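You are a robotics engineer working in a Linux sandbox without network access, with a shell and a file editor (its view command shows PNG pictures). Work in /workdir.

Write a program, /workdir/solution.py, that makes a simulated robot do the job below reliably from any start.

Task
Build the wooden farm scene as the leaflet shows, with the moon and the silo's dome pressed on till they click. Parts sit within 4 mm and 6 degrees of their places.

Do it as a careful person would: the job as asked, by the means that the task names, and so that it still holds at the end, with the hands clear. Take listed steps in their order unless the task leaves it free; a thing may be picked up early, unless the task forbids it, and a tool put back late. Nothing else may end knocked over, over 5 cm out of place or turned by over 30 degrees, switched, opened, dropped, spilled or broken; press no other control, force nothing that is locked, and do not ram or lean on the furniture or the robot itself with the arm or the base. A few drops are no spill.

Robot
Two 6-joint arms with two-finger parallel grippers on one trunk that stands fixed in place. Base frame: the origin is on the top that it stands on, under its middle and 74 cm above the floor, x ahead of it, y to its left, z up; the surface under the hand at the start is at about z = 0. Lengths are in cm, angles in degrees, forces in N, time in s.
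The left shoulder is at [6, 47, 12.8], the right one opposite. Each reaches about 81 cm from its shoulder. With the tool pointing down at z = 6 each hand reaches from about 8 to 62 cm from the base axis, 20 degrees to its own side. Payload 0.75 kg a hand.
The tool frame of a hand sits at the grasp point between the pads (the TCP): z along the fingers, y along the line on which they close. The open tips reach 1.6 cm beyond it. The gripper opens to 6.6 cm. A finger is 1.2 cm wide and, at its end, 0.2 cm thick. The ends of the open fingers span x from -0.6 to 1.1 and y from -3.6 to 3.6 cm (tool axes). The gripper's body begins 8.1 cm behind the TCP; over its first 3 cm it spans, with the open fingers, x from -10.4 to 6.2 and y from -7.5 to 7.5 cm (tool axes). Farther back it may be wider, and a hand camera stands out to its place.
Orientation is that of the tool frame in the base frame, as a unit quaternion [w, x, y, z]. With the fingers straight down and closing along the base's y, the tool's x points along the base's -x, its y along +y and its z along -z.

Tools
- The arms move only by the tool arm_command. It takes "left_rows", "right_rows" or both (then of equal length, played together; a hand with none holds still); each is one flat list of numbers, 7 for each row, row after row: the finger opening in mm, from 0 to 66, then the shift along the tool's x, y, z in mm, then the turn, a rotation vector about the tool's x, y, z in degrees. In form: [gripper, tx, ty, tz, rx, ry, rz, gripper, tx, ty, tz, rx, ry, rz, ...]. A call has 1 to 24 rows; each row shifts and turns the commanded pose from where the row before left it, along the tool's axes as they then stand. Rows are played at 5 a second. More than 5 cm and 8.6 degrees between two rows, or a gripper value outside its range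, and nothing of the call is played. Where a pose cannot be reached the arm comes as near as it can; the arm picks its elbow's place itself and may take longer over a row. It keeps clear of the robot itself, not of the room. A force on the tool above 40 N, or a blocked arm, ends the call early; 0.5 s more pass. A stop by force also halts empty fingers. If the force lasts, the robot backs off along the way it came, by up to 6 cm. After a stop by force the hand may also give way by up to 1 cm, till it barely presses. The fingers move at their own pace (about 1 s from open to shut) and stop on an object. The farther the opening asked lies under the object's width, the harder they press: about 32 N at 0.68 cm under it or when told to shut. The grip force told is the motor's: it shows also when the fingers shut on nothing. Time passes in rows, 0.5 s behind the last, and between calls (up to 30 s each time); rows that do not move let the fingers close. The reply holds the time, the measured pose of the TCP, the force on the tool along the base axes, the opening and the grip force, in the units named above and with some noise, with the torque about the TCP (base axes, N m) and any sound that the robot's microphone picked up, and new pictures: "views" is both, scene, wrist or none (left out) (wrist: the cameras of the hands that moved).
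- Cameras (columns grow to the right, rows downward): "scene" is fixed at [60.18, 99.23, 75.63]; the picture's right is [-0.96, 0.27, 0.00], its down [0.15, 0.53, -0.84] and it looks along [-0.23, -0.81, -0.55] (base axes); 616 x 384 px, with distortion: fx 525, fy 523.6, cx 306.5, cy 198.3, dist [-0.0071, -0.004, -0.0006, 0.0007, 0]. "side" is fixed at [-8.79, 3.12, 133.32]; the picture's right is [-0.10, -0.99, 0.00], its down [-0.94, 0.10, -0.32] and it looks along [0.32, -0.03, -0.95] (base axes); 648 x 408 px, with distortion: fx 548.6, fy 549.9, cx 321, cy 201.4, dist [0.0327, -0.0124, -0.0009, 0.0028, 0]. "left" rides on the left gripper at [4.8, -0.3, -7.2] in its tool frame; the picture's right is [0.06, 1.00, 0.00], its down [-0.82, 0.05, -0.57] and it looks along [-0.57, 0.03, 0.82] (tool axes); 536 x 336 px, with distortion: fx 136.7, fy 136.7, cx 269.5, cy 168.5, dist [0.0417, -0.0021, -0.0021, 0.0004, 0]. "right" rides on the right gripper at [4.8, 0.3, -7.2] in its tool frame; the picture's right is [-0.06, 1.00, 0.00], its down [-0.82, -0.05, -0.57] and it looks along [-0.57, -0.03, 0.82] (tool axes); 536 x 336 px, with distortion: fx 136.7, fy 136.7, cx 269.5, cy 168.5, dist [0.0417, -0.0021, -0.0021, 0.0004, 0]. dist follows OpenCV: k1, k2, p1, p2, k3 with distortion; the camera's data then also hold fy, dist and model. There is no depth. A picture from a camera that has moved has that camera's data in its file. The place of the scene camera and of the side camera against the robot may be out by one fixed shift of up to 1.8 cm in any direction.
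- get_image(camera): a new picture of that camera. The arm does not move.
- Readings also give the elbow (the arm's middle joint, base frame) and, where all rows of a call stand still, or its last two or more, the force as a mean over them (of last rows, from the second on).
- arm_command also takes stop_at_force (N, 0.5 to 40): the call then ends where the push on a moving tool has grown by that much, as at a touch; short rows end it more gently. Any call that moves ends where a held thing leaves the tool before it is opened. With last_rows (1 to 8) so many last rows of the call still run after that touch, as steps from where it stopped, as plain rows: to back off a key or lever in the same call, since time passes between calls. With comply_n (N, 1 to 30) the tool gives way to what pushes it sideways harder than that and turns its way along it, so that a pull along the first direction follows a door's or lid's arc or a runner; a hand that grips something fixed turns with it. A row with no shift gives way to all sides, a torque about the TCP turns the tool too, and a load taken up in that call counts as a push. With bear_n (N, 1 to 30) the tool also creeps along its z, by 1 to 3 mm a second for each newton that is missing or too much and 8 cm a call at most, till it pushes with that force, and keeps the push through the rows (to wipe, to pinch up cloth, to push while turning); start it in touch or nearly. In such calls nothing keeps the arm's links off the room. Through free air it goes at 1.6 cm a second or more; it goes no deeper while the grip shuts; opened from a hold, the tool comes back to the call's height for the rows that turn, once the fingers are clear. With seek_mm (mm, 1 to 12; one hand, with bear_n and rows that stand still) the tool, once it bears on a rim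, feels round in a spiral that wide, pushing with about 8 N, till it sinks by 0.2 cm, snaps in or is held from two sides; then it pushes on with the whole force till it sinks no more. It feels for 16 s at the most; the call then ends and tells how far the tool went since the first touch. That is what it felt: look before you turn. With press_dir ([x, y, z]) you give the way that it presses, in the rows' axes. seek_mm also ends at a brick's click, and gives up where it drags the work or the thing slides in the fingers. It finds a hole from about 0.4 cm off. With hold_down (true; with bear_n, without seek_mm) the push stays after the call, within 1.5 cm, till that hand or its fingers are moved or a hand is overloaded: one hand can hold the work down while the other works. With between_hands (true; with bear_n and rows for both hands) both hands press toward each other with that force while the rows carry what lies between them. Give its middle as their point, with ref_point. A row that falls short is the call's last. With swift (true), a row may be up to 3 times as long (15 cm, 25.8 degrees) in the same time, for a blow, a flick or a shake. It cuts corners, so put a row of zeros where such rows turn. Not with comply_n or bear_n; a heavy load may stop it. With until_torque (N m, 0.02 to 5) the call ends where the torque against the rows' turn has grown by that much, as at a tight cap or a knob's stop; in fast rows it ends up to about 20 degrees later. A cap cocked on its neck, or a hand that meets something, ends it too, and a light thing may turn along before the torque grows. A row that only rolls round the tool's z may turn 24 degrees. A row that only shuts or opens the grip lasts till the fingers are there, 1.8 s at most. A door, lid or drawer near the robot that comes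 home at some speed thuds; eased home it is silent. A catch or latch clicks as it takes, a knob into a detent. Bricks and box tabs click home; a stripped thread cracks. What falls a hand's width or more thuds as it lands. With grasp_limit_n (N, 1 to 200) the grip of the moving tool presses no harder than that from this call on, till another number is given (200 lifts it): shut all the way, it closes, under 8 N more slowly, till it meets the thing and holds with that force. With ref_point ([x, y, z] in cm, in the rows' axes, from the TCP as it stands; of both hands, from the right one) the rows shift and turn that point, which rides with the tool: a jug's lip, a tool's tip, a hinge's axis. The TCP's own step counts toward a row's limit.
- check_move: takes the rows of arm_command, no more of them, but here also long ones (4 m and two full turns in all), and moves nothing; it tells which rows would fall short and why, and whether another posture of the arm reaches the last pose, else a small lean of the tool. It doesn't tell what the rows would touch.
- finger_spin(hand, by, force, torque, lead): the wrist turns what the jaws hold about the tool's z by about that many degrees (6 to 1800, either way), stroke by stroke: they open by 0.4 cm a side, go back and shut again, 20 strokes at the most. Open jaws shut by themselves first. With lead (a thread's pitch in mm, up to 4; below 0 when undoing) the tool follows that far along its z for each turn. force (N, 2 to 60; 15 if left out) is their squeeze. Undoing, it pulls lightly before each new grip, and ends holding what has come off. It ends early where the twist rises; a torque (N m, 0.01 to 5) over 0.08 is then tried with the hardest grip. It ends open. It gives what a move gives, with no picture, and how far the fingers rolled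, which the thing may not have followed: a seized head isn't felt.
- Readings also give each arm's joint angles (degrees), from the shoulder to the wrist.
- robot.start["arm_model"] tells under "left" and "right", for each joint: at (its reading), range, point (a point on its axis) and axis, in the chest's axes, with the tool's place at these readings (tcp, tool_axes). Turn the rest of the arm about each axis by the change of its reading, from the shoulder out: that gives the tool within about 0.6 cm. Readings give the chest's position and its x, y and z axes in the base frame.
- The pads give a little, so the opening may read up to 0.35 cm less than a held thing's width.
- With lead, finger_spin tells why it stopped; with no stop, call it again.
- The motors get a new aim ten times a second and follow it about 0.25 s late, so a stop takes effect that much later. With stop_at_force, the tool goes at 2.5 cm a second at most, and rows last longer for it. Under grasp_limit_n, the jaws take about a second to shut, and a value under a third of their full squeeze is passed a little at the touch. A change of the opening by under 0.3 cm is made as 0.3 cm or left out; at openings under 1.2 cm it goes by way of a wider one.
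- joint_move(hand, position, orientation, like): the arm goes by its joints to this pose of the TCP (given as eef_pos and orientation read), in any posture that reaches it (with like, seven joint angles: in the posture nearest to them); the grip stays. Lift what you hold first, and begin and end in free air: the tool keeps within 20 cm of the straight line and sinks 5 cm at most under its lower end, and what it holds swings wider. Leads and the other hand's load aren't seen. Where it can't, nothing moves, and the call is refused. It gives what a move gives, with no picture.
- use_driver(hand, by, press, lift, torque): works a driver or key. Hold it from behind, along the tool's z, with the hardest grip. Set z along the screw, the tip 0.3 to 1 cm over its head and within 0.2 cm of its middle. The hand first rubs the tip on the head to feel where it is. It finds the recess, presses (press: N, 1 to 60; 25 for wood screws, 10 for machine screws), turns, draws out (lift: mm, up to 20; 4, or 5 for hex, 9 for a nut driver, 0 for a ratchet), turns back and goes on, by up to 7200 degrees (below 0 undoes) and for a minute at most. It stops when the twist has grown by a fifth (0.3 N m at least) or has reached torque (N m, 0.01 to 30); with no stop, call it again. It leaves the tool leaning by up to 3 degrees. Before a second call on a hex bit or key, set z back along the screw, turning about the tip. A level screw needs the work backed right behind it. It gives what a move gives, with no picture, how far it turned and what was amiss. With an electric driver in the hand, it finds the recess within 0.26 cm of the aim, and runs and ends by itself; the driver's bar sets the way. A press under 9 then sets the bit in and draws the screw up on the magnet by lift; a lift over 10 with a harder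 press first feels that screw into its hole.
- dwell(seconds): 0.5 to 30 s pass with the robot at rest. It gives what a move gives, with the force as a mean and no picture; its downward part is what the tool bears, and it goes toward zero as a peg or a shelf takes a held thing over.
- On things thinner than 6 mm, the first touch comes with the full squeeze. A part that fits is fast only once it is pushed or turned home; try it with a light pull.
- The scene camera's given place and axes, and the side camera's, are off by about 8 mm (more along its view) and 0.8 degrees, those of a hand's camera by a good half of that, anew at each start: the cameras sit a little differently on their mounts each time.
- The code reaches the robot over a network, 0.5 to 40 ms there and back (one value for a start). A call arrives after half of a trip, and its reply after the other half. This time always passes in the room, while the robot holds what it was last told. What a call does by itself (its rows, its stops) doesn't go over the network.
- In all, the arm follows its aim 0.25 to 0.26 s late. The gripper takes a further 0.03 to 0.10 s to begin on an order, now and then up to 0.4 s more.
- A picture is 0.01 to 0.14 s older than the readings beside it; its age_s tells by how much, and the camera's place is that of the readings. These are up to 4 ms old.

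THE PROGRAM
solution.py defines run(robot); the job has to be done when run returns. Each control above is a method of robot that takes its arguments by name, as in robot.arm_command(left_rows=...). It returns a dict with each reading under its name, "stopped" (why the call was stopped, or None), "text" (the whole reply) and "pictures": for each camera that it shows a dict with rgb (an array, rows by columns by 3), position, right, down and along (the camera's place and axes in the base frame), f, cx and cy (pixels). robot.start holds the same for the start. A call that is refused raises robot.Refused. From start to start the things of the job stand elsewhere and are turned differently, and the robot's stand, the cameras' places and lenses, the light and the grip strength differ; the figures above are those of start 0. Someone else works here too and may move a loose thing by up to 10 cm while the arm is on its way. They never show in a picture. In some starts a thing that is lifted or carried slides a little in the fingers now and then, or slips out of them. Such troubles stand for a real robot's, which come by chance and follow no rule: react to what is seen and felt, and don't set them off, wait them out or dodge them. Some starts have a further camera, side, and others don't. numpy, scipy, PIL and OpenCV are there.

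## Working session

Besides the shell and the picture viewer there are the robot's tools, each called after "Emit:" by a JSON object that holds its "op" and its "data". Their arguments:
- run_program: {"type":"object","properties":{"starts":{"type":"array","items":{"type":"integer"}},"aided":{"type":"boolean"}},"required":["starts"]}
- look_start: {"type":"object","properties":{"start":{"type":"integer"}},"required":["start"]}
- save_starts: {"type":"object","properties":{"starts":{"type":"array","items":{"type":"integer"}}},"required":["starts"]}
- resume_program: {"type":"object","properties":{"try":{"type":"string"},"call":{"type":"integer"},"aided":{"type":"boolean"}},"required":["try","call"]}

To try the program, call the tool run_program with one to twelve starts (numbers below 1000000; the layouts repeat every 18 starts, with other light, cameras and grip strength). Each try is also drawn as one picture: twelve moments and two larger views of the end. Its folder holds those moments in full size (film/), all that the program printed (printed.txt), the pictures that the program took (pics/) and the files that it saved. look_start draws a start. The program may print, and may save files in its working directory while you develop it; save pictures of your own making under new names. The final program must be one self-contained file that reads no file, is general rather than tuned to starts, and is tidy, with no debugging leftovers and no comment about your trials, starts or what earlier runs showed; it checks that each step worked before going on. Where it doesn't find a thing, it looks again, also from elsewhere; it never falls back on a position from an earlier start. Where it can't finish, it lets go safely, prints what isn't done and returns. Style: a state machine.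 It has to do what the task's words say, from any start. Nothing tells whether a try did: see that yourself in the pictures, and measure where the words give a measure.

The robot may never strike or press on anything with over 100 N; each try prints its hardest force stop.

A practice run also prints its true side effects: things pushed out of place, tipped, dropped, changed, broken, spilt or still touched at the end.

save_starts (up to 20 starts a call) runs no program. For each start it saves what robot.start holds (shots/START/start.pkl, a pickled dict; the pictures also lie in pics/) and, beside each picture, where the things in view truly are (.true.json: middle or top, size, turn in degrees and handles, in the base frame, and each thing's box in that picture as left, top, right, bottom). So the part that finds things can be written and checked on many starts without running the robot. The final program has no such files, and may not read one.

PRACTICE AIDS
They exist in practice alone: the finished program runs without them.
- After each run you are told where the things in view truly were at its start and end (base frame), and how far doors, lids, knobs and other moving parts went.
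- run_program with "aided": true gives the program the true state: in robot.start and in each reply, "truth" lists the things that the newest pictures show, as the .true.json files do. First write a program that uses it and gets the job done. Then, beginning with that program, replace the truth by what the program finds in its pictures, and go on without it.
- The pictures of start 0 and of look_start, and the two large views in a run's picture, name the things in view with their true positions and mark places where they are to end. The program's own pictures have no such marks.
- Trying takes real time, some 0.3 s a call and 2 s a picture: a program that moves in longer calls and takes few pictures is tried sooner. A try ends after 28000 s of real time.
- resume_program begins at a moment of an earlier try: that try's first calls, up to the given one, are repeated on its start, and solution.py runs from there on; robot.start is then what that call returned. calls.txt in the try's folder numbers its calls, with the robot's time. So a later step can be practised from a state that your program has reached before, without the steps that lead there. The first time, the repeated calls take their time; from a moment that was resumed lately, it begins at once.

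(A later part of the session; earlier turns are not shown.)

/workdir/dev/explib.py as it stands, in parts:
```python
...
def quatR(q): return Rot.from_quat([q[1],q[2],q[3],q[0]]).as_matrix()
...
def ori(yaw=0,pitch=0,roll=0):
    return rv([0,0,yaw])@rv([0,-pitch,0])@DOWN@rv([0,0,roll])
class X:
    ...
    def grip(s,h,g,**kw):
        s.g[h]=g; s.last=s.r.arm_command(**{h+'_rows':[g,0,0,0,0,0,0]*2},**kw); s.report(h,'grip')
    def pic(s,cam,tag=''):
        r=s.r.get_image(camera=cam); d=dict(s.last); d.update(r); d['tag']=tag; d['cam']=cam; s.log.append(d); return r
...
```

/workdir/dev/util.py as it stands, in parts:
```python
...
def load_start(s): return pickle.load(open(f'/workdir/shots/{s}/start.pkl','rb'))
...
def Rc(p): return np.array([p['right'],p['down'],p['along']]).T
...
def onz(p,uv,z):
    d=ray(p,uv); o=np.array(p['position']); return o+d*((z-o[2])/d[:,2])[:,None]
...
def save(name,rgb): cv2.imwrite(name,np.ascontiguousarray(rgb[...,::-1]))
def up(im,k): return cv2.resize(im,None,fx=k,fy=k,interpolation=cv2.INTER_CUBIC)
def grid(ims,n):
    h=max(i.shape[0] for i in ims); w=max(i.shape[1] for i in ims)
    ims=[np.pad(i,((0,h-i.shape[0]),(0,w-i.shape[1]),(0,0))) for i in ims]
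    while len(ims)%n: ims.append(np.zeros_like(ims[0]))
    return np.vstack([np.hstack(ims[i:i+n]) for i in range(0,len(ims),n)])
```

View /tmp/a.png

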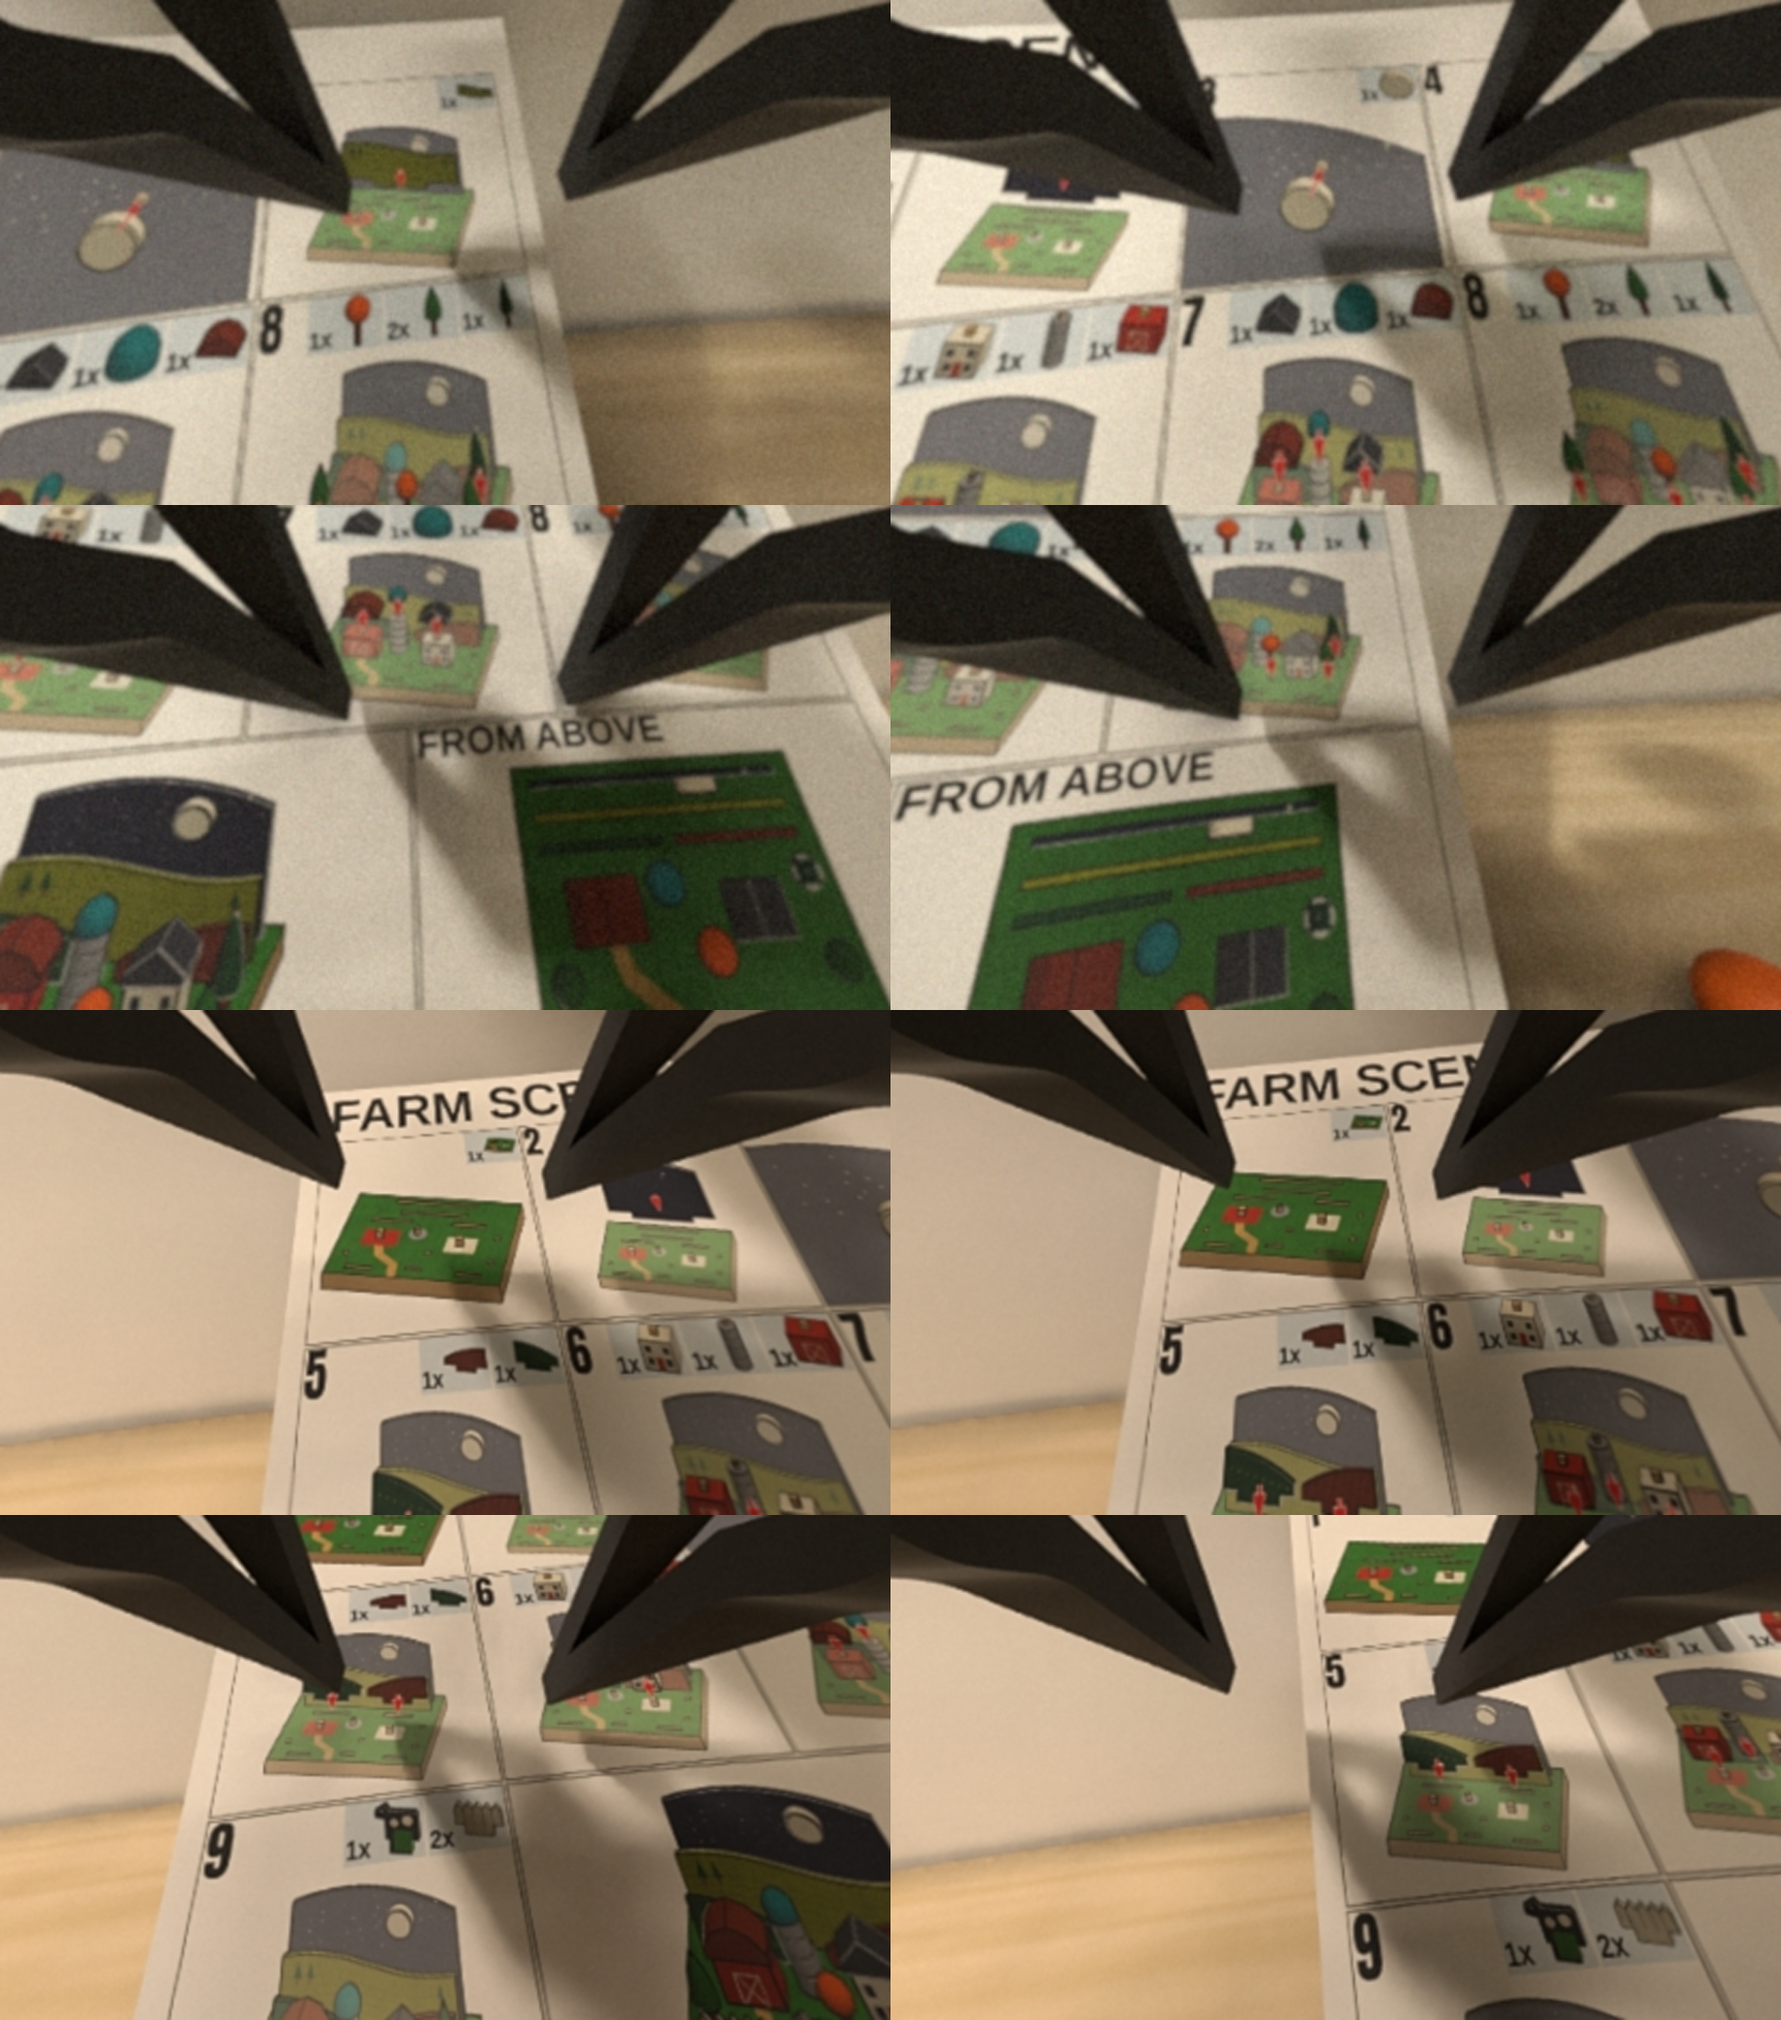

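```bash
cd /workdir/dev; python3 -c "
from util import *
for c in ['right','left']:
    ims=[]
    for s in range(18):
        im=load_start(s)['pictures'][c]['rgb'][:230].copy()
        cv2.putText(im,str(s),(5,220),0,.7,(255,255,0),2); ims.append(im)
    save(f'/tmp/{c}.png',grid(ims,3))
for s in range(0,18,3):
    p=load_start(s)['pictures']
    print([(p[c]['f'],p[c]['fy'],p[c]['cx'],p[c]['cy'],list(map(float,p[c]['dist']))) for c in ('left','right')])
L=pickle.load(open('/workdir/runs/002_start0/log.pkl','rb'))
"
```

```text
[(136.7, 136.7, 269.5, 168.5, [0.0417, -0.0021, -0.0021, 0.0004, 0.0]), (136.7, 136.7, 269.5, 168.5, [0.0417, -0.0021, -0.0021, 0.0004, 0.0])]
[(136.7, 136.7, 269.5, 168.5, [0.0417, -0.0021, -0.0021, 0.0004, 0.0]), (136.7, 136.7, 269.5, 168.5, [0.0417, -0.0021, -0.0021, 0.0004, 0.0])]
[(136.7, 136.7, 269.5, 168.5, [0.0417, -0.0021, -0.0021, 0.0004, 0.0]), (136.7, 136.7, 269.5, 168.5, [0.0417, -0.0021, -0.0021, 0.0004, 0.0])]
[(136.7, 136.7, 269.5, 168.5, [0.0417, -0.0021, -0.0021, 0.0004, 0.0]), (136.7, 136.7, 269.5, 168.5, [0.0417, -0.0021, -0.0021, 0.0004, 0.0])]
[(136.7, 136.7, 269.5, 168.5, [0.0417, -0.0021, -0.0021, 0.0004, 0.0]), (136.7, 136.7, 269.5, 168.5, [0.0417, -0.0021, -0.0021, 0.0004, 0.0])]
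[(136.7, 136.7, 269.5, 168.5, [0.0417, -0.0021, -0.0021, 0.0004, 0.0]), (136.7, 136.7, 269.5, 168.5, [0.0417, -0.0021, -0.0021, 0.0004, 0.0])]
```

View /tmp/right.png

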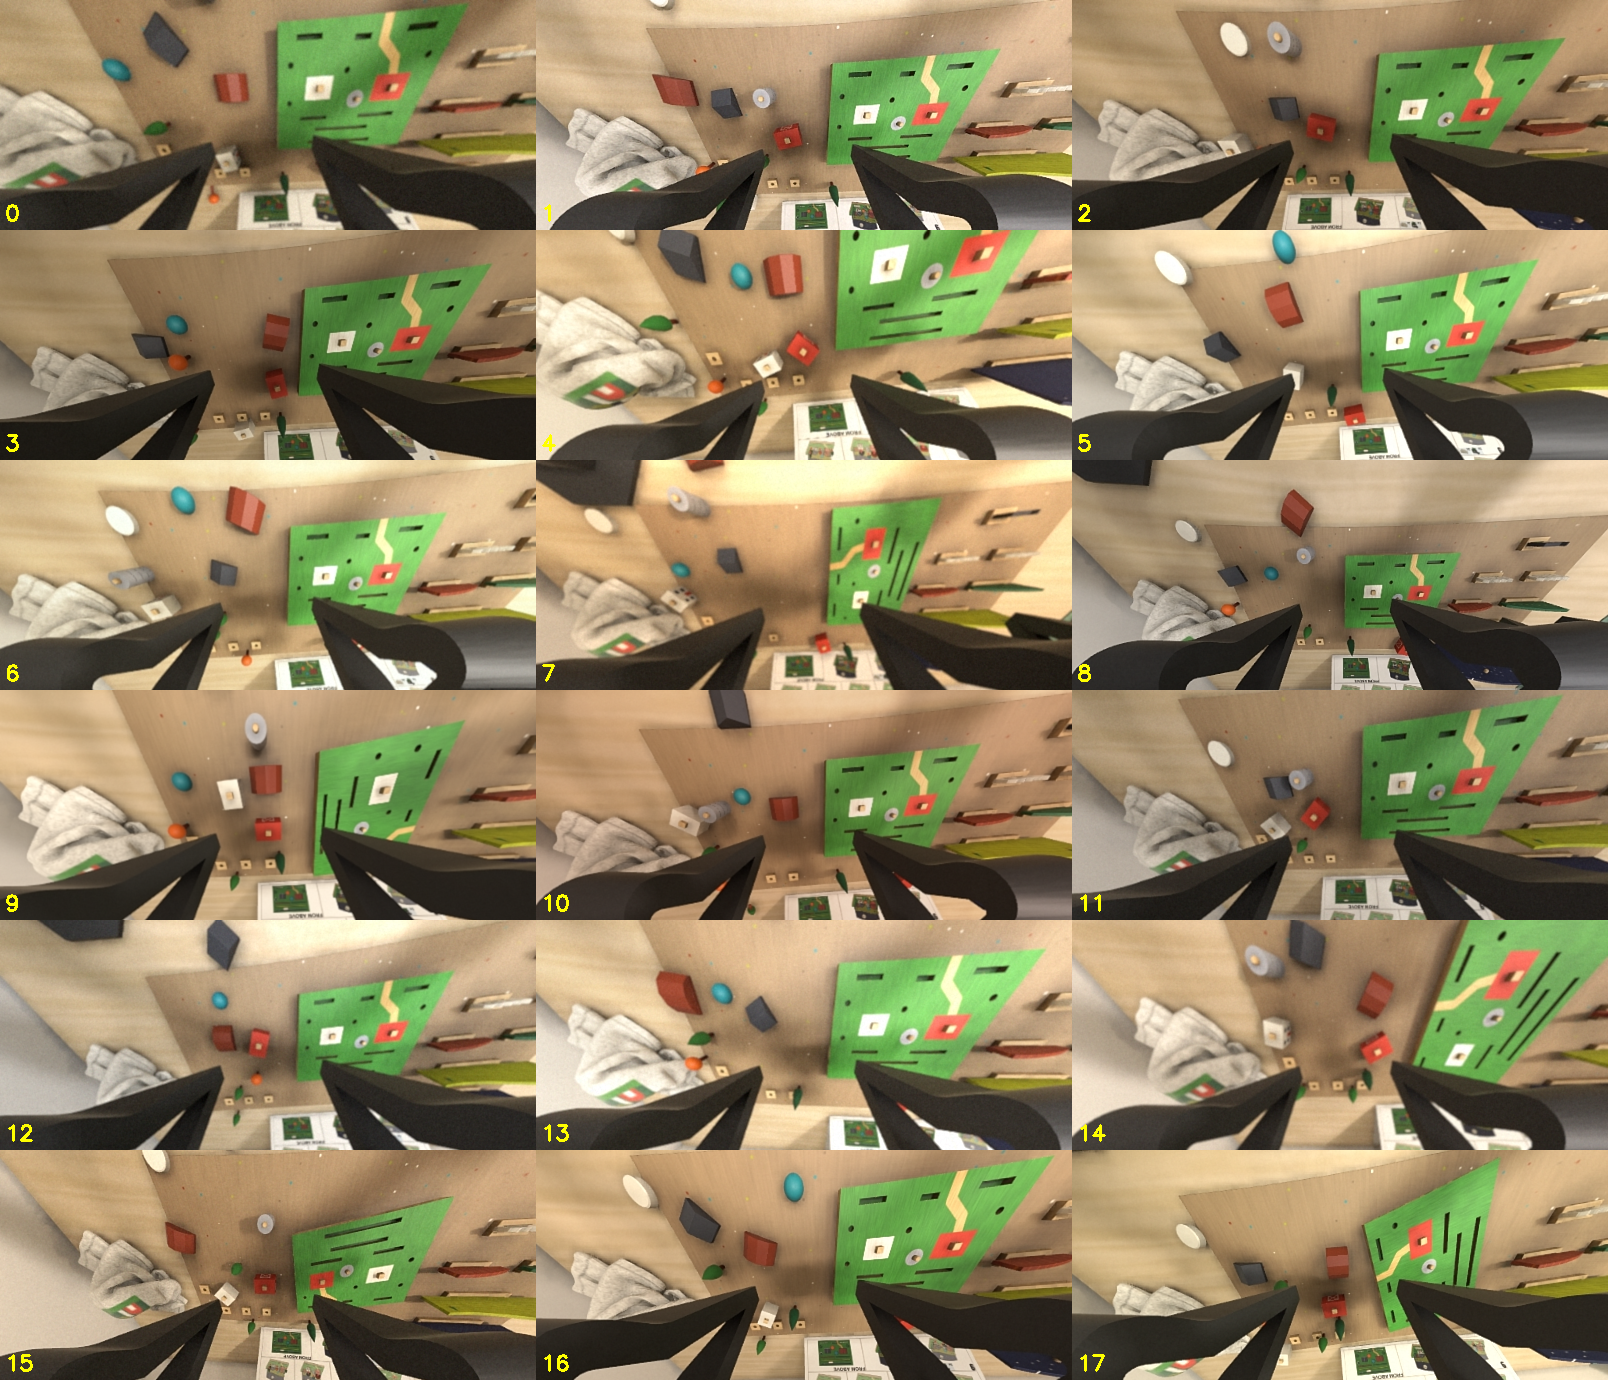

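```bash
cd /workdir/dev; cat > kin.py <<'EOF'
import numpy as np
SIGN={'left':-1.,'right':1.}
UPPER,BEND,FORE,HAND=30.585,np.radians(11.227),30.0,19.975
QLO=np.array([-175,-104,2,-175,-105,-175.]);QHI=np.array([175,70,178,175,126,175.])
def Rx(a): c,s=np.cos(a),np.sin(a); return np.array([[1,0,0],[0,c,-s],[0,s,c]])
def Ry(a): c,s=np.cos(a),np.sin(a); return np.array([[c,0,s],[0,1,0],[-s,0,c]])
def Rz(a): c,s=np.cos(a),np.sin(a); return np.array([[c,-s,0],[s,c,0],[0,0,1]])
def shoulder(h): return np.array([6,-47*SIGN[h],12.82])
def fk(h,q):
    s=SIGN[h]; a=np.radians(q)*[s,1,1,s,1,s]
    R=Rz(a[0]); e=shoulder(h)+R@Ry(a[1]+BEND)@[0,0,UPPER]
    R=R@Ry(a[1]+a[2]); w=e+R[:,2]*FORE
    R=R@Rz(a[3])@Ry(a[4])@Rz(a[5])
    return w+R[:,2]*HAND,R,e,w
def ik(h,p,R,flip=False):
    s=SIGN[h]; w=np.array(p)-R[:,2]*HAND-shoulder(h)
    d=np.linalg.norm(w)
    c=(d*d-UPPER**2-FORE**2)/(2*UPPER*FORE)
    if abs(c)>1: return None
    b=np.arccos(c); a0=np.arctan2(w[1],w[0])
    a1=np.arctan2(np.hypot(w[0],w[1]),w[2])-np.arctan2(FORE*np.sin(b),UPPER+FORE*c)-BEND
    a2=b+BEND
    M=(Rz(a0)@Ry(a1+a2)).T@R
    k=-1 if flip else 1
    a4=k*np.arccos(np.clip(M[2,2],-1,1)); a3=np.arctan2(k*M[1,2],k*M[0,2]); a5=np.arctan2(k*M[2,1],-k*M[2,0])
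    return np.degrees([a0*s,a1,a2,a3*s,a4,a5*s])
EOF
python3 -c "
from util import *; from kin import *; from explib import *
L=pickle.load(open('/workdir/runs/002_start0/log.pkl','rb'))
for l in L[::2]:
  for h in SIGN:
    q=np.delete(l[h+'_joint angles'],2); p,R,e,w=fk(h,q)
    print(h,(p-l[h+'_eef_pos']).round(2),np.degrees(Rot.from_matrix(R.T@quatR(l[h+'_orientation'])).as_rotvec()).round(2),(ik(h,l[h+'_eef_pos'],quatR(l[h+'_orientation']))-q).round(1))
for s in range(4):
  l=load_start(s)
  for h in SIGN:
    R=quatR(l[h+'_orientation']);p=l['pictures'][h]
    print(h,(R.T@(p['position']-l[h+'_eef_pos'])).round(2),np.degrees(Rot.from_matrix(R.T@Rc(p)).as_rotvec()).round(2))
"
cat > e2.py <<'EOF'
def run(robot):
    x=X(robot)
    T={}
    for t in robot.start['truth']: T.setdefault(t['name'],[]).append(np.array(t['centre']))
    def go(h,p,R,tag=None):
        q=ik(h,p,R)
        if q is None or (q<QLO+3).any() or (q>QHI-3).any() or q[2]<20: print('skip',p,q); return
        x.go(h,p,R,hold=1)
        if tag: x.pic(h,tag)
    def look(h,target,dist,yaw,pitch,tag,roll=0):
        R=ori(yaw,pitch,roll); c=np.array(target)-R@np.array([-.17,0,.985])*dist
        go(h,c-R@[4.8,0,-7.2],R,tag)
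    try:
      P=T['farm plinth'][0]
      if P[0]<32:
        go('right',[25,-35,25],ori())
        for p in [(33,-2,16),(33,-2,11),(29,4,7),(29,-6,7),(37,4,7),(36,-3,7)]: go('left',p,ori(),'plinth')
        look('left',(30,0,3),13,-60,35,'plinth'); look('left',(30,0,3),13,-20,35,'plinth'); look('left',(30,0,3),13,-90,40,'plinth')
        go('left',[25,15,25],ori())
        go('left',[18,25,20],ori(-10,30))
        for t,d,yw,pt in [((20,25.4,3),13,-35,30),((26.5,20,3),13.5,-15,45),((33,18.5,4),14,-10,50),((33,31.5,4),14,-10,45),((39.5,25,6),17,0,50),((46.6,25,11),18,0,55),((46.6,21,13),12,0,65)]:
            look('left',t,d,yw,pt,'rack')
        go('left',[40,22,22],ori(),'rack'); go('left',[49,22,20],ori(),'rack')
        go('left',[35,22,24],ori()); go('left',[30,25,12],ori(),'rack'); go('left',[24,25,9],ori(),'rack')
        go('left',[30,20,25],ori())
        go('right',[30,-12,17],ori())
        look('left',(30,-12,23),24,-70,80,'hand')
        go('right',[30,-12,17],ori(20)); x.pic('left','hand')
        go('right',[30,-12,17],ori(110)); x.pic('left','hand'); x.pic('right','fing')
        for g in (30,0):
            x.grip('right',g); x.pic('left','hand'); x.pic('right','fing')
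        go('right',[30,-12,17],ori(20));go('right',[30,-12,17],ori(-70)); x.pic('left','hand')
      else:
        go('left',[25,25,28],ori())
        go('right',[35,0,15],ori(),'plinth')
        for n,c in [('barn roof',None),('wooden barn',None),('tall fir',None),('wooden house',None),('short fir',None),('autumn tree',None),('house roof',None),('dome',(27.6,-31,1.5)),('moon',(11.5,-30.5,.5)),('silo',(15,-22.5,3.5))]:
            c=np.array(T[n][0] if c is None else c)
            d=13+max(0,c[2]-2.5)*1.3
            go('right',[c[0],c[1],14],ori())
            look('right',c,d+2,0,0,n)
            az=np.degrees(np.arctan2(c[1]+47,c[0]-6))
            for yw in (-35,35):
                go('right',[c[0],c[1],16],ori(az+yw,45))
                look('right',c,d+1,az+yw,45,n)
                go('right',[c[0],c[1],16],ori(az+yw,45))
    finally: x.save()
EOF
cat explib.py kin.py e2.py > ../solution.py
python3 -c "
from util import *
d=load_start(3)['pictures']
print(onz(d['side'],(440,245),2),onz(d['side'],(432,314),1),onz(d['side'],(402,287),6.3),onz(d['side'],(372,228),2.5))"
```

```text
left [-0.03  0.01  0.01] [ 0.08 -0.06 -0.13] [-0.  -0.   0.  -0.  -0.1  0.1]
right [ 0.   -0.02 -0.  ] [-0.02 -0.1   0.05] [ 0.  -0.   0.1 -0.1 -0.1  0.1]
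left [0.   0.04 0.03] [ 0.08 -0.06 -0.03] [ 0.1 -0.   0.1 -0.  -0.2  0.1]
right [-0.   -0.02 -0.  ] [ 0.01 -0.04  0.02] [ 0.   0.1 -0.1 -0.   0.   0. ]
left [0.   0.04 0.03] [ 0.08 -0.06 -0.03] [ 0.1 -0.   0.1 -0.  -0.2  0.1]
right [-0.01 -0.04 -0.05] [ 0.02 -0.07  0.  ] [ 0.1  0.  -0.1 -0.1  0.1  0.1]
left [-0.04 -0.02  0.06] [-0.11 -0.08 -0.09] [ 0.  -0.3  0.7 -0.2 -0.4  0.3]
right [ 0.01 -0.01  0.02] [ 0.05 -0.07 -0.  ] [ 0.1 -0.   0.1 -0.1 -0.1  0.1]
left [ 0.05 -0.   -0.01] [ 0.13  0.04 -0.03] [-0.  -0.1  0.2  0.1 -0.1 -0. ]
right [ 0.01 -0.01  0.02] [ 0.05 -0.07 -0.  ] [ 0.1 -0.   0.1 -0.1 -0.1  0.1]
left [ 4.74 -0.16 -7.32] [-28.06 -26.39  83.64]
right [ 4.71  0.34 -7.12] [-26.89 -28.49  90.26]
left [ 4.76 -0.2  -7.3 ] [-28.09 -26.42  83.65]
right [ 4.72  0.36 -7.14] [-26.89 -28.56  90.23]
left [ 4.75 -0.16 -7.3 ] [-27.94 -26.43  83.43]
right [ 4.72  0.36 -7.13] [-26.79 -28.57  89.98]
left [ 4.77 -0.17 -7.28] [-28.   -26.39  83.6 ]
right [ 4.74  0.38 -7.14] [-26.76 -28.47  90.13]
[[ 28.56189406 -29.52778136   2.        ]] [[ 11.62590441 -28.60814298   1.        ]] [[ 16.04257028 -20.44258089   6.3       ]] [[ 30.72129637 -12.46392393   2.5       ]]
```

```bash
cd /workdir/dev; sed -i 's/(27.6,-31,1.5)/(29.4,-30.5,1.5)/; s/(11.5,-30.5,.5)/(12.5,-29.6,.5)/; s/(15,-22.5,3.5)/(16.9,-21.4,3.5)/' e2.py; cat explib.py kin.py e2.py > ../solution.py
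```

```text
(no output)
```

Emit:
{"op": "run_program", "data": {"starts": [0,3], "aided": true}}

```text
start 0: the program ran to its end; ended at 62 s after 60 calls; force stops 0; side effects: none; picture: runs/003_start0/film.png
truly, at the start (base frame, cm): farm plinth middle [30.0, -2.0, 2.5], turned -90.0 degrees; night sky panel middle [46.6, 25.0, 8.4], turned -90.0 degrees; wide hill middle [39.5, 25.0, 5.3], turned -90.0 degrees; dark green hill middle [33.0, 31.5, 3.7], turned -90.0 degrees; ploughed hill middle [33.0, 18.5, 3.4], turned -90.0 degrees; picket fence middle [26.5, 31.0, 2.6], turned -90.0 degrees; picket fence middle [26.5, 20.0, 2.6], turned -90.0 degrees; wooden cow middle [20.0, 25.4, 3.0], turned -90.0 degrees; tall fir middle [46.6, -12.7, 5.0], turned 48.0 degrees; short fir middle [42.6, -41.9, 4.0], turned 111.0 degrees; short fir middle [33.8, -35.8, 4.0], turned 10.0 degrees; autumn tree middle [52.7, -31.8, 1.1], turned 115.0 degrees; wooden barn middle [44.3, -1.8, 2.8], turned -126.0 degrees; barn roof middle [28.0, -22.0, 2.1], turned -90.0 degrees; wooden house middle [41.1, -24.8, 3.0], turned -169.0 degrees; house roof middle [22.0, -30.6, 2.1], turned -144.0 degrees
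truly, at the end (base frame, cm): farm plinth middle [30.9, 0.2, 2.5], turned -88.0 degrees; night sky panel middle [46.6, 25.0, 8.4], turned -90.0 degrees; wide hill middle [39.5, 25.0, 5.3], turned -90.0 degrees; dark green hill middle [33.0, 31.5, 3.7], turned -90.0 degrees; ploughed hill middle [33.0, 18.5, 3.4], turned -90.0 degrees; picket fence middle [26.5, 31.0, 2.6], turned -90.0 degrees; picket fence middle [26.5, 20.0, 2.6], turned -90.0 degrees; wooden cow middle [20.0, 25.4, 3.0], turned -90.0 degrees; tall fir middle [46.6, -12.7, 5.0], turned 48.0 degrees; short fir middle [42.6, -41.9, 4.0], turned 111.0 degrees; short fir middle [33.8, -35.8, 4.0], turned 10.0 degrees; autumn tree middle [52.7, -31.8, 1.1], turned 115.0 degrees; wooden barn middle [44.3, -1.8, 2.8], turned -126.0 degrees; barn roof middle [28.0, -22.0, 2.1], turned -90.0 degrees; wooden house middle [41.1, -24.8, 3.0], turned -169.0 degrees; house roof middle [22.0, -30.6, 2.1], turned -144.0 degrees
 rot [ 0.  -0.1  0. ] F [-2.5, 6.3, -1.6] w 6.6 q [60.9, -11.3, 0.0, 135.6, -64.3, 48.1, 103.4] 
 left t 30.9 cmd [38.97 25.   18.47] err [-0.24  0.28  0.01] rot [-0.5  0.2  0.1] F [-5.7, 5.1, -1.6] w 6.6 q [52.9, -10.6, 0.0, 127.1, -65.6, 45.5, 94.7] 
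 left t 32.2 cmd [43.58 21.   17.45] err [-0.15  0.21  0.01] rot [-0.1  0.5  0.2] F [-4.0, 6.3, 0.3] w 6.6 q [53.1, 2.4, 0.0, 120.9, -84.9, 46.4, 112.7] 
 left t 34.8 cmd [40. 22. 22.] err [-0.14  0.1   0.16] rot [-0.1  0.1 -0.1] F [-9.0, 5.8, -5.7] w 6.6 q [36.3, 12.0, 0.0, 75.7, 0.1, 92.4, 36.1] 
 left t 36.3 cmd [49. 22. 20.] err [-0.1   0.15  0.17] rot [-0.1  0.3  0.1] F [-13.3, 6.9, -6.6] w 6.6 q [30.0, 29.5, 0.0, 52.5, 0.3, 98.2, 30.1] 
 left t 38.1 cmd [35. 22. 24.] err [ 0.2  -0.04 -0.36] rot [ 0.3  0.7 -0.3] F [9.3, -7.8, 3.6] w 6.6 q [40.5, 5.5, 0.0, 81.6, 0.2, 93.7, 40.2] 
 left t 39.8 cmd [30. 25. 12.] err [ 0.11  0.02 -0.11] rot [ 0.2  0.5 -0.1] F [7.5, -6.0, 0.6] w 6.6 q [42.2, -1.9, 0.0, 113.7, 0.2, 68.8, 42.0] 
 left t 41.2 cmd [24. 25.  9.] err [ 0.17 -0.04  0.01] rot [0.2 0.3 0. ] F [5.6, -6.1, 0.5] w 6.6 q [50.4, -6.8, 0.0, 125.3, 0.2, 61.9, 50.2] 
 left t 43.1 cmd [30. 20. 25.] err [-0.19  0.21  0.13] rot [-0.1  0.1 -0.1] F [-6.4, 5.8, -5.8] w 6.6 q [48.3, -0.1, 0.0, 85.7, 0.2, 94.4, 48.2] 
 right t 45.7 cmd [ 30. -12.  17.] err [-0.03 -0.26 -0.04] rot [-0.2  0.2  0.2] F [-6.9, -9.5, -3.7] w 6.6 q [55.4, 13.0, 0.0, 84.2, 0.1, 83.1, 55.1] 
 left t 48.8 cmd [24.51  3.1  26.56] err [0.81 2.64 0.49] rot [ 6.4 10.3  8.6] F [-1.9, -0.4, 2.3] w 6.6 q [66.0, -14.3, 0.0, 122.7, -56.5, 3.0, 64.5] 
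 right t 50.1 cmd [ 30. -12.  17.] err [ 0.02 -0.16  0.04] rot [-0.1  0.1 -0.4] F [-2.6, -3.7, 0.0] w 6.6 q [55.4, 13.1, 0.0, 83.9, 0.0, 83.1, 35.7] 
 right t 53.3 cmd [ 30. -12.  17.] err [ 0.03 -0.17  0.04] rot [-0.2 -0.  -0.3] F [-3.4, -5.5, -2.8] w 6.6 q [55.4, 13.1, 0.0, 83.9, -0.1, 83.1, -54.3] 
grip right t 54.7 cmd [ 30. -12.  17.] err [ 0.04 -0.18  0.04] rot [-0.2 -0.  -0.2] F [-3.1, -6.0, -2.3] w 3.0 q [55.5, 13.1, 0.0, 83.9, -0.2, 83.1, -54.4] 
grip right t 56.1 cmd [ 30. -12.  17.] err [ 0.   -0.17  0.04] rot [-0.3  0.  -0.2] F [-6.6, -8.9, -5.2] w 0.0 q [55.5, 13.1, 0.0, 83.9, -0.1, 83.2, -54.4] 
 right t 59.2 cmd [ 30. -12.  17.] err [-0.02 -0.15  0.08] rot [-0.2  0.1  0.1] F [-5.4, -8.8, -4.3] w 0.0 q [55.5, 13.1, 0.0, 83.8, -0.1, 83.3, 35.4] 
 right t 62.4 cmd [ 30. -12.  17.] err [ 0.05 -0.02  0.09] rot [ 0.1 -0.2  0.5] F [0.3, 1.2, 1.7] w 0.0 q [55.5, 13.1, 0.0, 83.8, 0.0, 82.9, 125.0]

start 3: the program ran to its end; ended at 143 s after 111 calls; force stops 0; side effects: none; picture: runs/003_start3/film.png
truly, at the start (base frame, cm): farm plinth middle [35.0, 3.0, 2.5], turned -90.0 degrees; night sky panel middle [51.6, 30.0, 8.4], turned -90.0 degrees; wide hill middle [44.5, 30.0, 5.3], turned -90.0 degrees; dark green hill middle [38.0, 36.5, 3.7], turned -90.0 degrees; ploughed hill middle [38.0, 23.5, 3.4], turned -90.0 degrees; picket fence middle [31.5, 36.0, 2.6], turned -90.0 degrees; picket fence middle [31.5, 25.0, 2.6], turned -90.0 degrees; wooden cow middle [25.0, 30.4, 3.0], turned -90.0 degrees; tall fir middle [50.5, -13.1, 5.0], turned 31.0 degrees; short fir middle [54.3, -36.2, 4.0], turned 101.0 degrees; short fir middle [46.6, -34.1, 4.0], turned 43.0 degrees; autumn tree middle [34.7, -31.0, 3.3], turned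 -156.0 degrees; wooden barn middle [41.1, -13.7, 2.8], turned 12.0 degrees; barn roof middle [31.6, -13.5, 2.1], turned -15.0 degrees; wooden house middle [53.6, -22.7, 3.0], turned 105.0 degrees; house roof middle [32.3, -36.8, 2.1], turned 81.0 degrees
truly, at the end (base frame, cm): farm plinth middle [35.0, 3.0, 2.5], turned -90.0 degrees; night sky panel middle [51.6, 30.0, 8.4], turned -90.0 degrees; wide hill middle [44.5, 30.0, 5.3], turned -90.0 degrees; dark green hill middle [38.0, 36.5, 3.7], turned -90.0 degrees; ploughed hill middle [38.0, 23.5, 3.4], turned -90.0 degrees; picket fence middle [31.5, 36.0, 2.6], turned -90.0 degrees; picket fence middle [31.5, 25.0, 2.6], turned -90.0 degrees; wooden cow middle [25.0, 30.4, 3.0], turned -90.0 degrees; tall fir middle [50.5, -13.1, 5.0], turned 31.0 degrees; short fir middle [54.3, -36.2, 4.0], turned 101.0 degrees; short fir middle [46.6, -34.1, 4.0], turned 43.0 degrees; autumn tree middle [34.7, -31.0, 3.3], turned -156.0 degrees; wooden barn middle [38.3, -20.6, 2.8], turned 11.0 degrees; barn roof middle [31.6, -13.5, 2.1], turned -15.0 degrees; wooden house middle [53.6, -22.7, 3.0], turned 105.0 degrees; house roof middle [32.3, -36.8, 2.1], turned 81.0 degrees
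1.8  -0.9 -48.4] F [-2.7, -7.4, -3.4] w 6.6 q [67.5, -2.5, 0.0, 111.3, -0.9, 72.9, 116.1] 
 right t 117.2 cmd [ 14.75 -29.6    8.07] err [ 5.66 10.95 -0.15] rot [ -1.4  -0.8 -49. ] F [0.5, 2.1, 4.2] w 6.6 q [63.5, 0.5, 0.0, 119.2, -0.9, 61.6, 113.0] 
 right t 119.7 cmd [ 12.5 -29.6  16. ] err [ 6.45 12.44 -0.7 ] rot [ -1.9  -0.5 -49.2] F [0.0, -6.6, -0.8] w 6.6 q [91.0, 1.9, 0.0, 114.2, -42.8, 83.2, 117.8] 
 right t 121.2 cmd [ 10.07 -31.27   6.87] err [ 6.31 15.42  0.95] rot [ -1.3  -2.1 -46.7] F [-2.8, 2.2, 28.4] w 6.6 q [96.2, 11.8, 0.0, 118.5, -45.0, 75.2, 129.9] 
 right t 122.8 cmd [ 12.5 -29.6  16. ] err [ 6.48 12.61 -1.32] rot [ -2.8  -1.5 -48.9] F [0.8, -0.7, -6.0] w 6.6 q [91.3, 3.3, 0.0, 114.3, -43.5, 83.2, 118.0] 
 right t 125.3 cmd [ 12.5 -29.6  16. ] err [ 6.44 12.87 -0.78] rot [ -2.2  -0.8 -48.9] F [0.4, 8.3, 0.5] w 6.6 q [75.5, -25.1, 0.0, 140.1, -32.3, 27.7, 43.4] 
 right t 126.9 cmd [ 13.24 -32.45   6.87] err [ 4.32 13.22 -0.29] rot [ -1.1  -0.9 -49.5] F [0.2, 1.5, 2.4] w 6.6 q [78.3, -17.3, 0.0, 155.3, -87.9, 16.6, 104.3] 
 right t 128.5 cmd [ 12.5 -29.6  16. ] err [ 6.15 12.48 -1.33] rot [ -2.8  -1.2 -48.9] F [-0.6, -1.2, -6.2] w 6.6 q [76.0, -25.4, 0.0, 141.3, -33.1, 27.6, 44.3] 
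 right t 132.0 cmd [ 16.9 -21.4  14. ] err [10.94  6.4  -0.9 ] rot [ -2.   -0.8 -48.4] F [-5.8, -8.3, -3.2] w 6.6 q [56.2, 9.0, 0.0, 97.4, -1.1, 75.4, 104.9] 
 right t 133.0 cmd [ 18.93 -21.4   12.36] err [10.42  5.01 -0.42] rot [ -1.5  -0.7 -48.9] F [0.6, 2.2, 4.8] w 6.6 q [53.2, 8.9, 0.0, 99.7, -1.0, 72.6, 102.4] 
 right t 135.2 cmd [ 16.9 -21.4  16. ] err [11.12  6.8  -0.95] rot [ -1.9  -0.2 -49.1] F [1.5, 5.1, 1.1] w 6.6 q [76.8, 9.1, 0.0, 105.1, -46.2, 77.1, 108.8] 
 right t 136.5 cmd [ 13.5  -23.52  10.62] err [10.76  9.74 -0.44] rot [ -1.5  -0.5 -49.4] F [-0.4, 1.9, 4.1] w 6.6 q [82.7, 13.8, 0.0, 109.2, -46.2, 74.8, 119.5] 
 right t 137.9 cmd [ 16.9 -21.4  16. ] err [11.    6.42 -1.61] rot [ -3.2  -0.6 -49.2] F [0.4, -0.3, -5.7] w 6.6 q [76.9, 9.6, 0.0, 106.0, -46.3, 77.1, 108.9] 
 right t 140.5 cmd [ 16.9 -21.4  16. ] err [11.17  6.7  -1.09] rot [ -2.4  -0.7 -49.2] F [4.0, 7.7, 0.9] w 6.6 q [57.9, -13.1, 0.0, 130.6, -12.6, 20.4, 14.8] 
 right t 141.8 cmd [ 17.73 -25.32  10.62] err [ 7.98  7.27 -0.72] rot [ -2.1  -0.8 -49.4] F [5.5, 6.2, 0.5] w 6.6 q [58.7, -14.8, 0.0, 143.7, -32.3, 9.6, 35.6] 
 right t 143.2 cmd [ 16.9 -21.4  16. ] err [10.71  6.54 -1.06] rot [ -2.1  -0.7 -49. ] F [-4.7, -4.8, -3.6] w 6.6 q [58.5, -14.0, 0.0, 131.4, -13.3, 20.2, 15.8]
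```

```bash
cd /workdir/runs; ls; grep -h -i -E "skip|stop|block|force" 00[34]*/printed.txt | cut -c1-250; du -sh .; df -h /workdir
```

```text
002_start0
003_start0
003_start3
skip (33, -2, 16) [ 61.14433878  54.32697963  15.19012298  -0.         110.48289739
skip [ 52.1975  -13.1      15.77625] None
 right t 110.2 cmd [ 29.4 -30.5  16. ] err [-0.16 -0.08 -0.63] rot [ -1.8  -0.1 -49.4] F [-0.9, -5.6, -3.5] w 6.6 q [49.2, -34.9, 0.0, 146.5, -37.3, 34.5, 52.6] stopped in row 5 (right hand): the arm was blocked; the commanded pose is now the measure
68M	.
Filesystem      Size  Used Avail Use% Mounted on
/dev/vda        252G  1.5G   80G   2% /
```

```bash
cd /workdir/dev; grep -h "stopped" ../runs/003_start3/printed.txt | cut -c150-; python3 -c "
from util import *
L=pickle.load(open('/workdir/runs/003_start0/log.pkl','rb'))
for i,l in enumerate(L): print(i,l['tag'],[t['centre']+[t['yaw']] for t in l['truth'] if 'plinth' in t['name']],end='; ')
ims=[l['pictures'][l['cam']]['rgb'][::-1,::-1] for l in L if l['tag']=='plinth']
save('/tmp/a.png',grid([up(i[100:,:],1.8) for i in ims],2))
ims=[l['pictures'][l['cam']]['rgb'][::-1,::-1] for l in L if l['tag']=='rack']
save('/tmp/b.png',grid([up(i[80:,100:-100],1.9) for i in ims],3))
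"
```

```text
34.5, 52.6] stopped in row 5 (right hand): the arm was blocked; the commanded pose is now the measured one
0 plinth [[30.0, -2.0, 2.5, -90.0]]; 1 plinth [[30.0, -2.0, 2.5, -90.0]]; 2 plinth [[30.0, -2.0, 2.5, -90.0]]; 3 plinth [[30.9, 0.2, 2.5, -88.0]]; 4 plinth [[30.9, 0.2, 2.5, -88.0]]; 5 plinth [[30.9, 0.2, 2.5, -88.0]]; 6 plinth [[30.9, 0.2, 2.5, -88.0]]; 7 plinth [[30.9, 0.2, 2.5, -88.0]]; 8 rack [[30.9, 0.2, 2.5, -88.0]]; 9 rack [[30.9, 0.2, 2.5, -88.0]]; 10 rack [[30.9, 0.2, 2.5, -88.0]]; 11 rack [[30.9, 0.2, 2.5, -88.0]]; 12 rack [[30.9, 0.2, 2.5, -88.0]]; 13 rack [[30.9, 0.2, 2.5, -88.0]]; 14 rack [[30.9, 0.2, 2.5, -88.0]]; 15 rack [[30.9, 0.2, 2.5, -88.0]]; 16 rack [[30.9, 0.2, 2.5, -88.0]]; 17 rack [[30.9, 0.2, 2.5, -88.0]]; 18 rack [[30.9, 0.2, 2.5, -88.0]]; 19 hand [[30.9, 0.2, 2.5, -88.0]]; 20 hand [[30.9, 0.2, 2.5, -88.0]]; 21 hand [[30.9, 0.2, 2.5, -88.0]]; 22 fing [[30.9, 0.2, 2.5, -88.0]]; 23 hand [[30.9, 0.2, 2.5, -88.0]]; 24 fing [[30.9, 0.2, 2.5, -88.0]]; 25 hand [[30.9, 0.2, 2.5, -88.0]]; 26 fing [[30.9, 0.2, 2.5, -88.0]]; 27 hand [[30.9, 0.2, 2.5, -88.0]]; 
```

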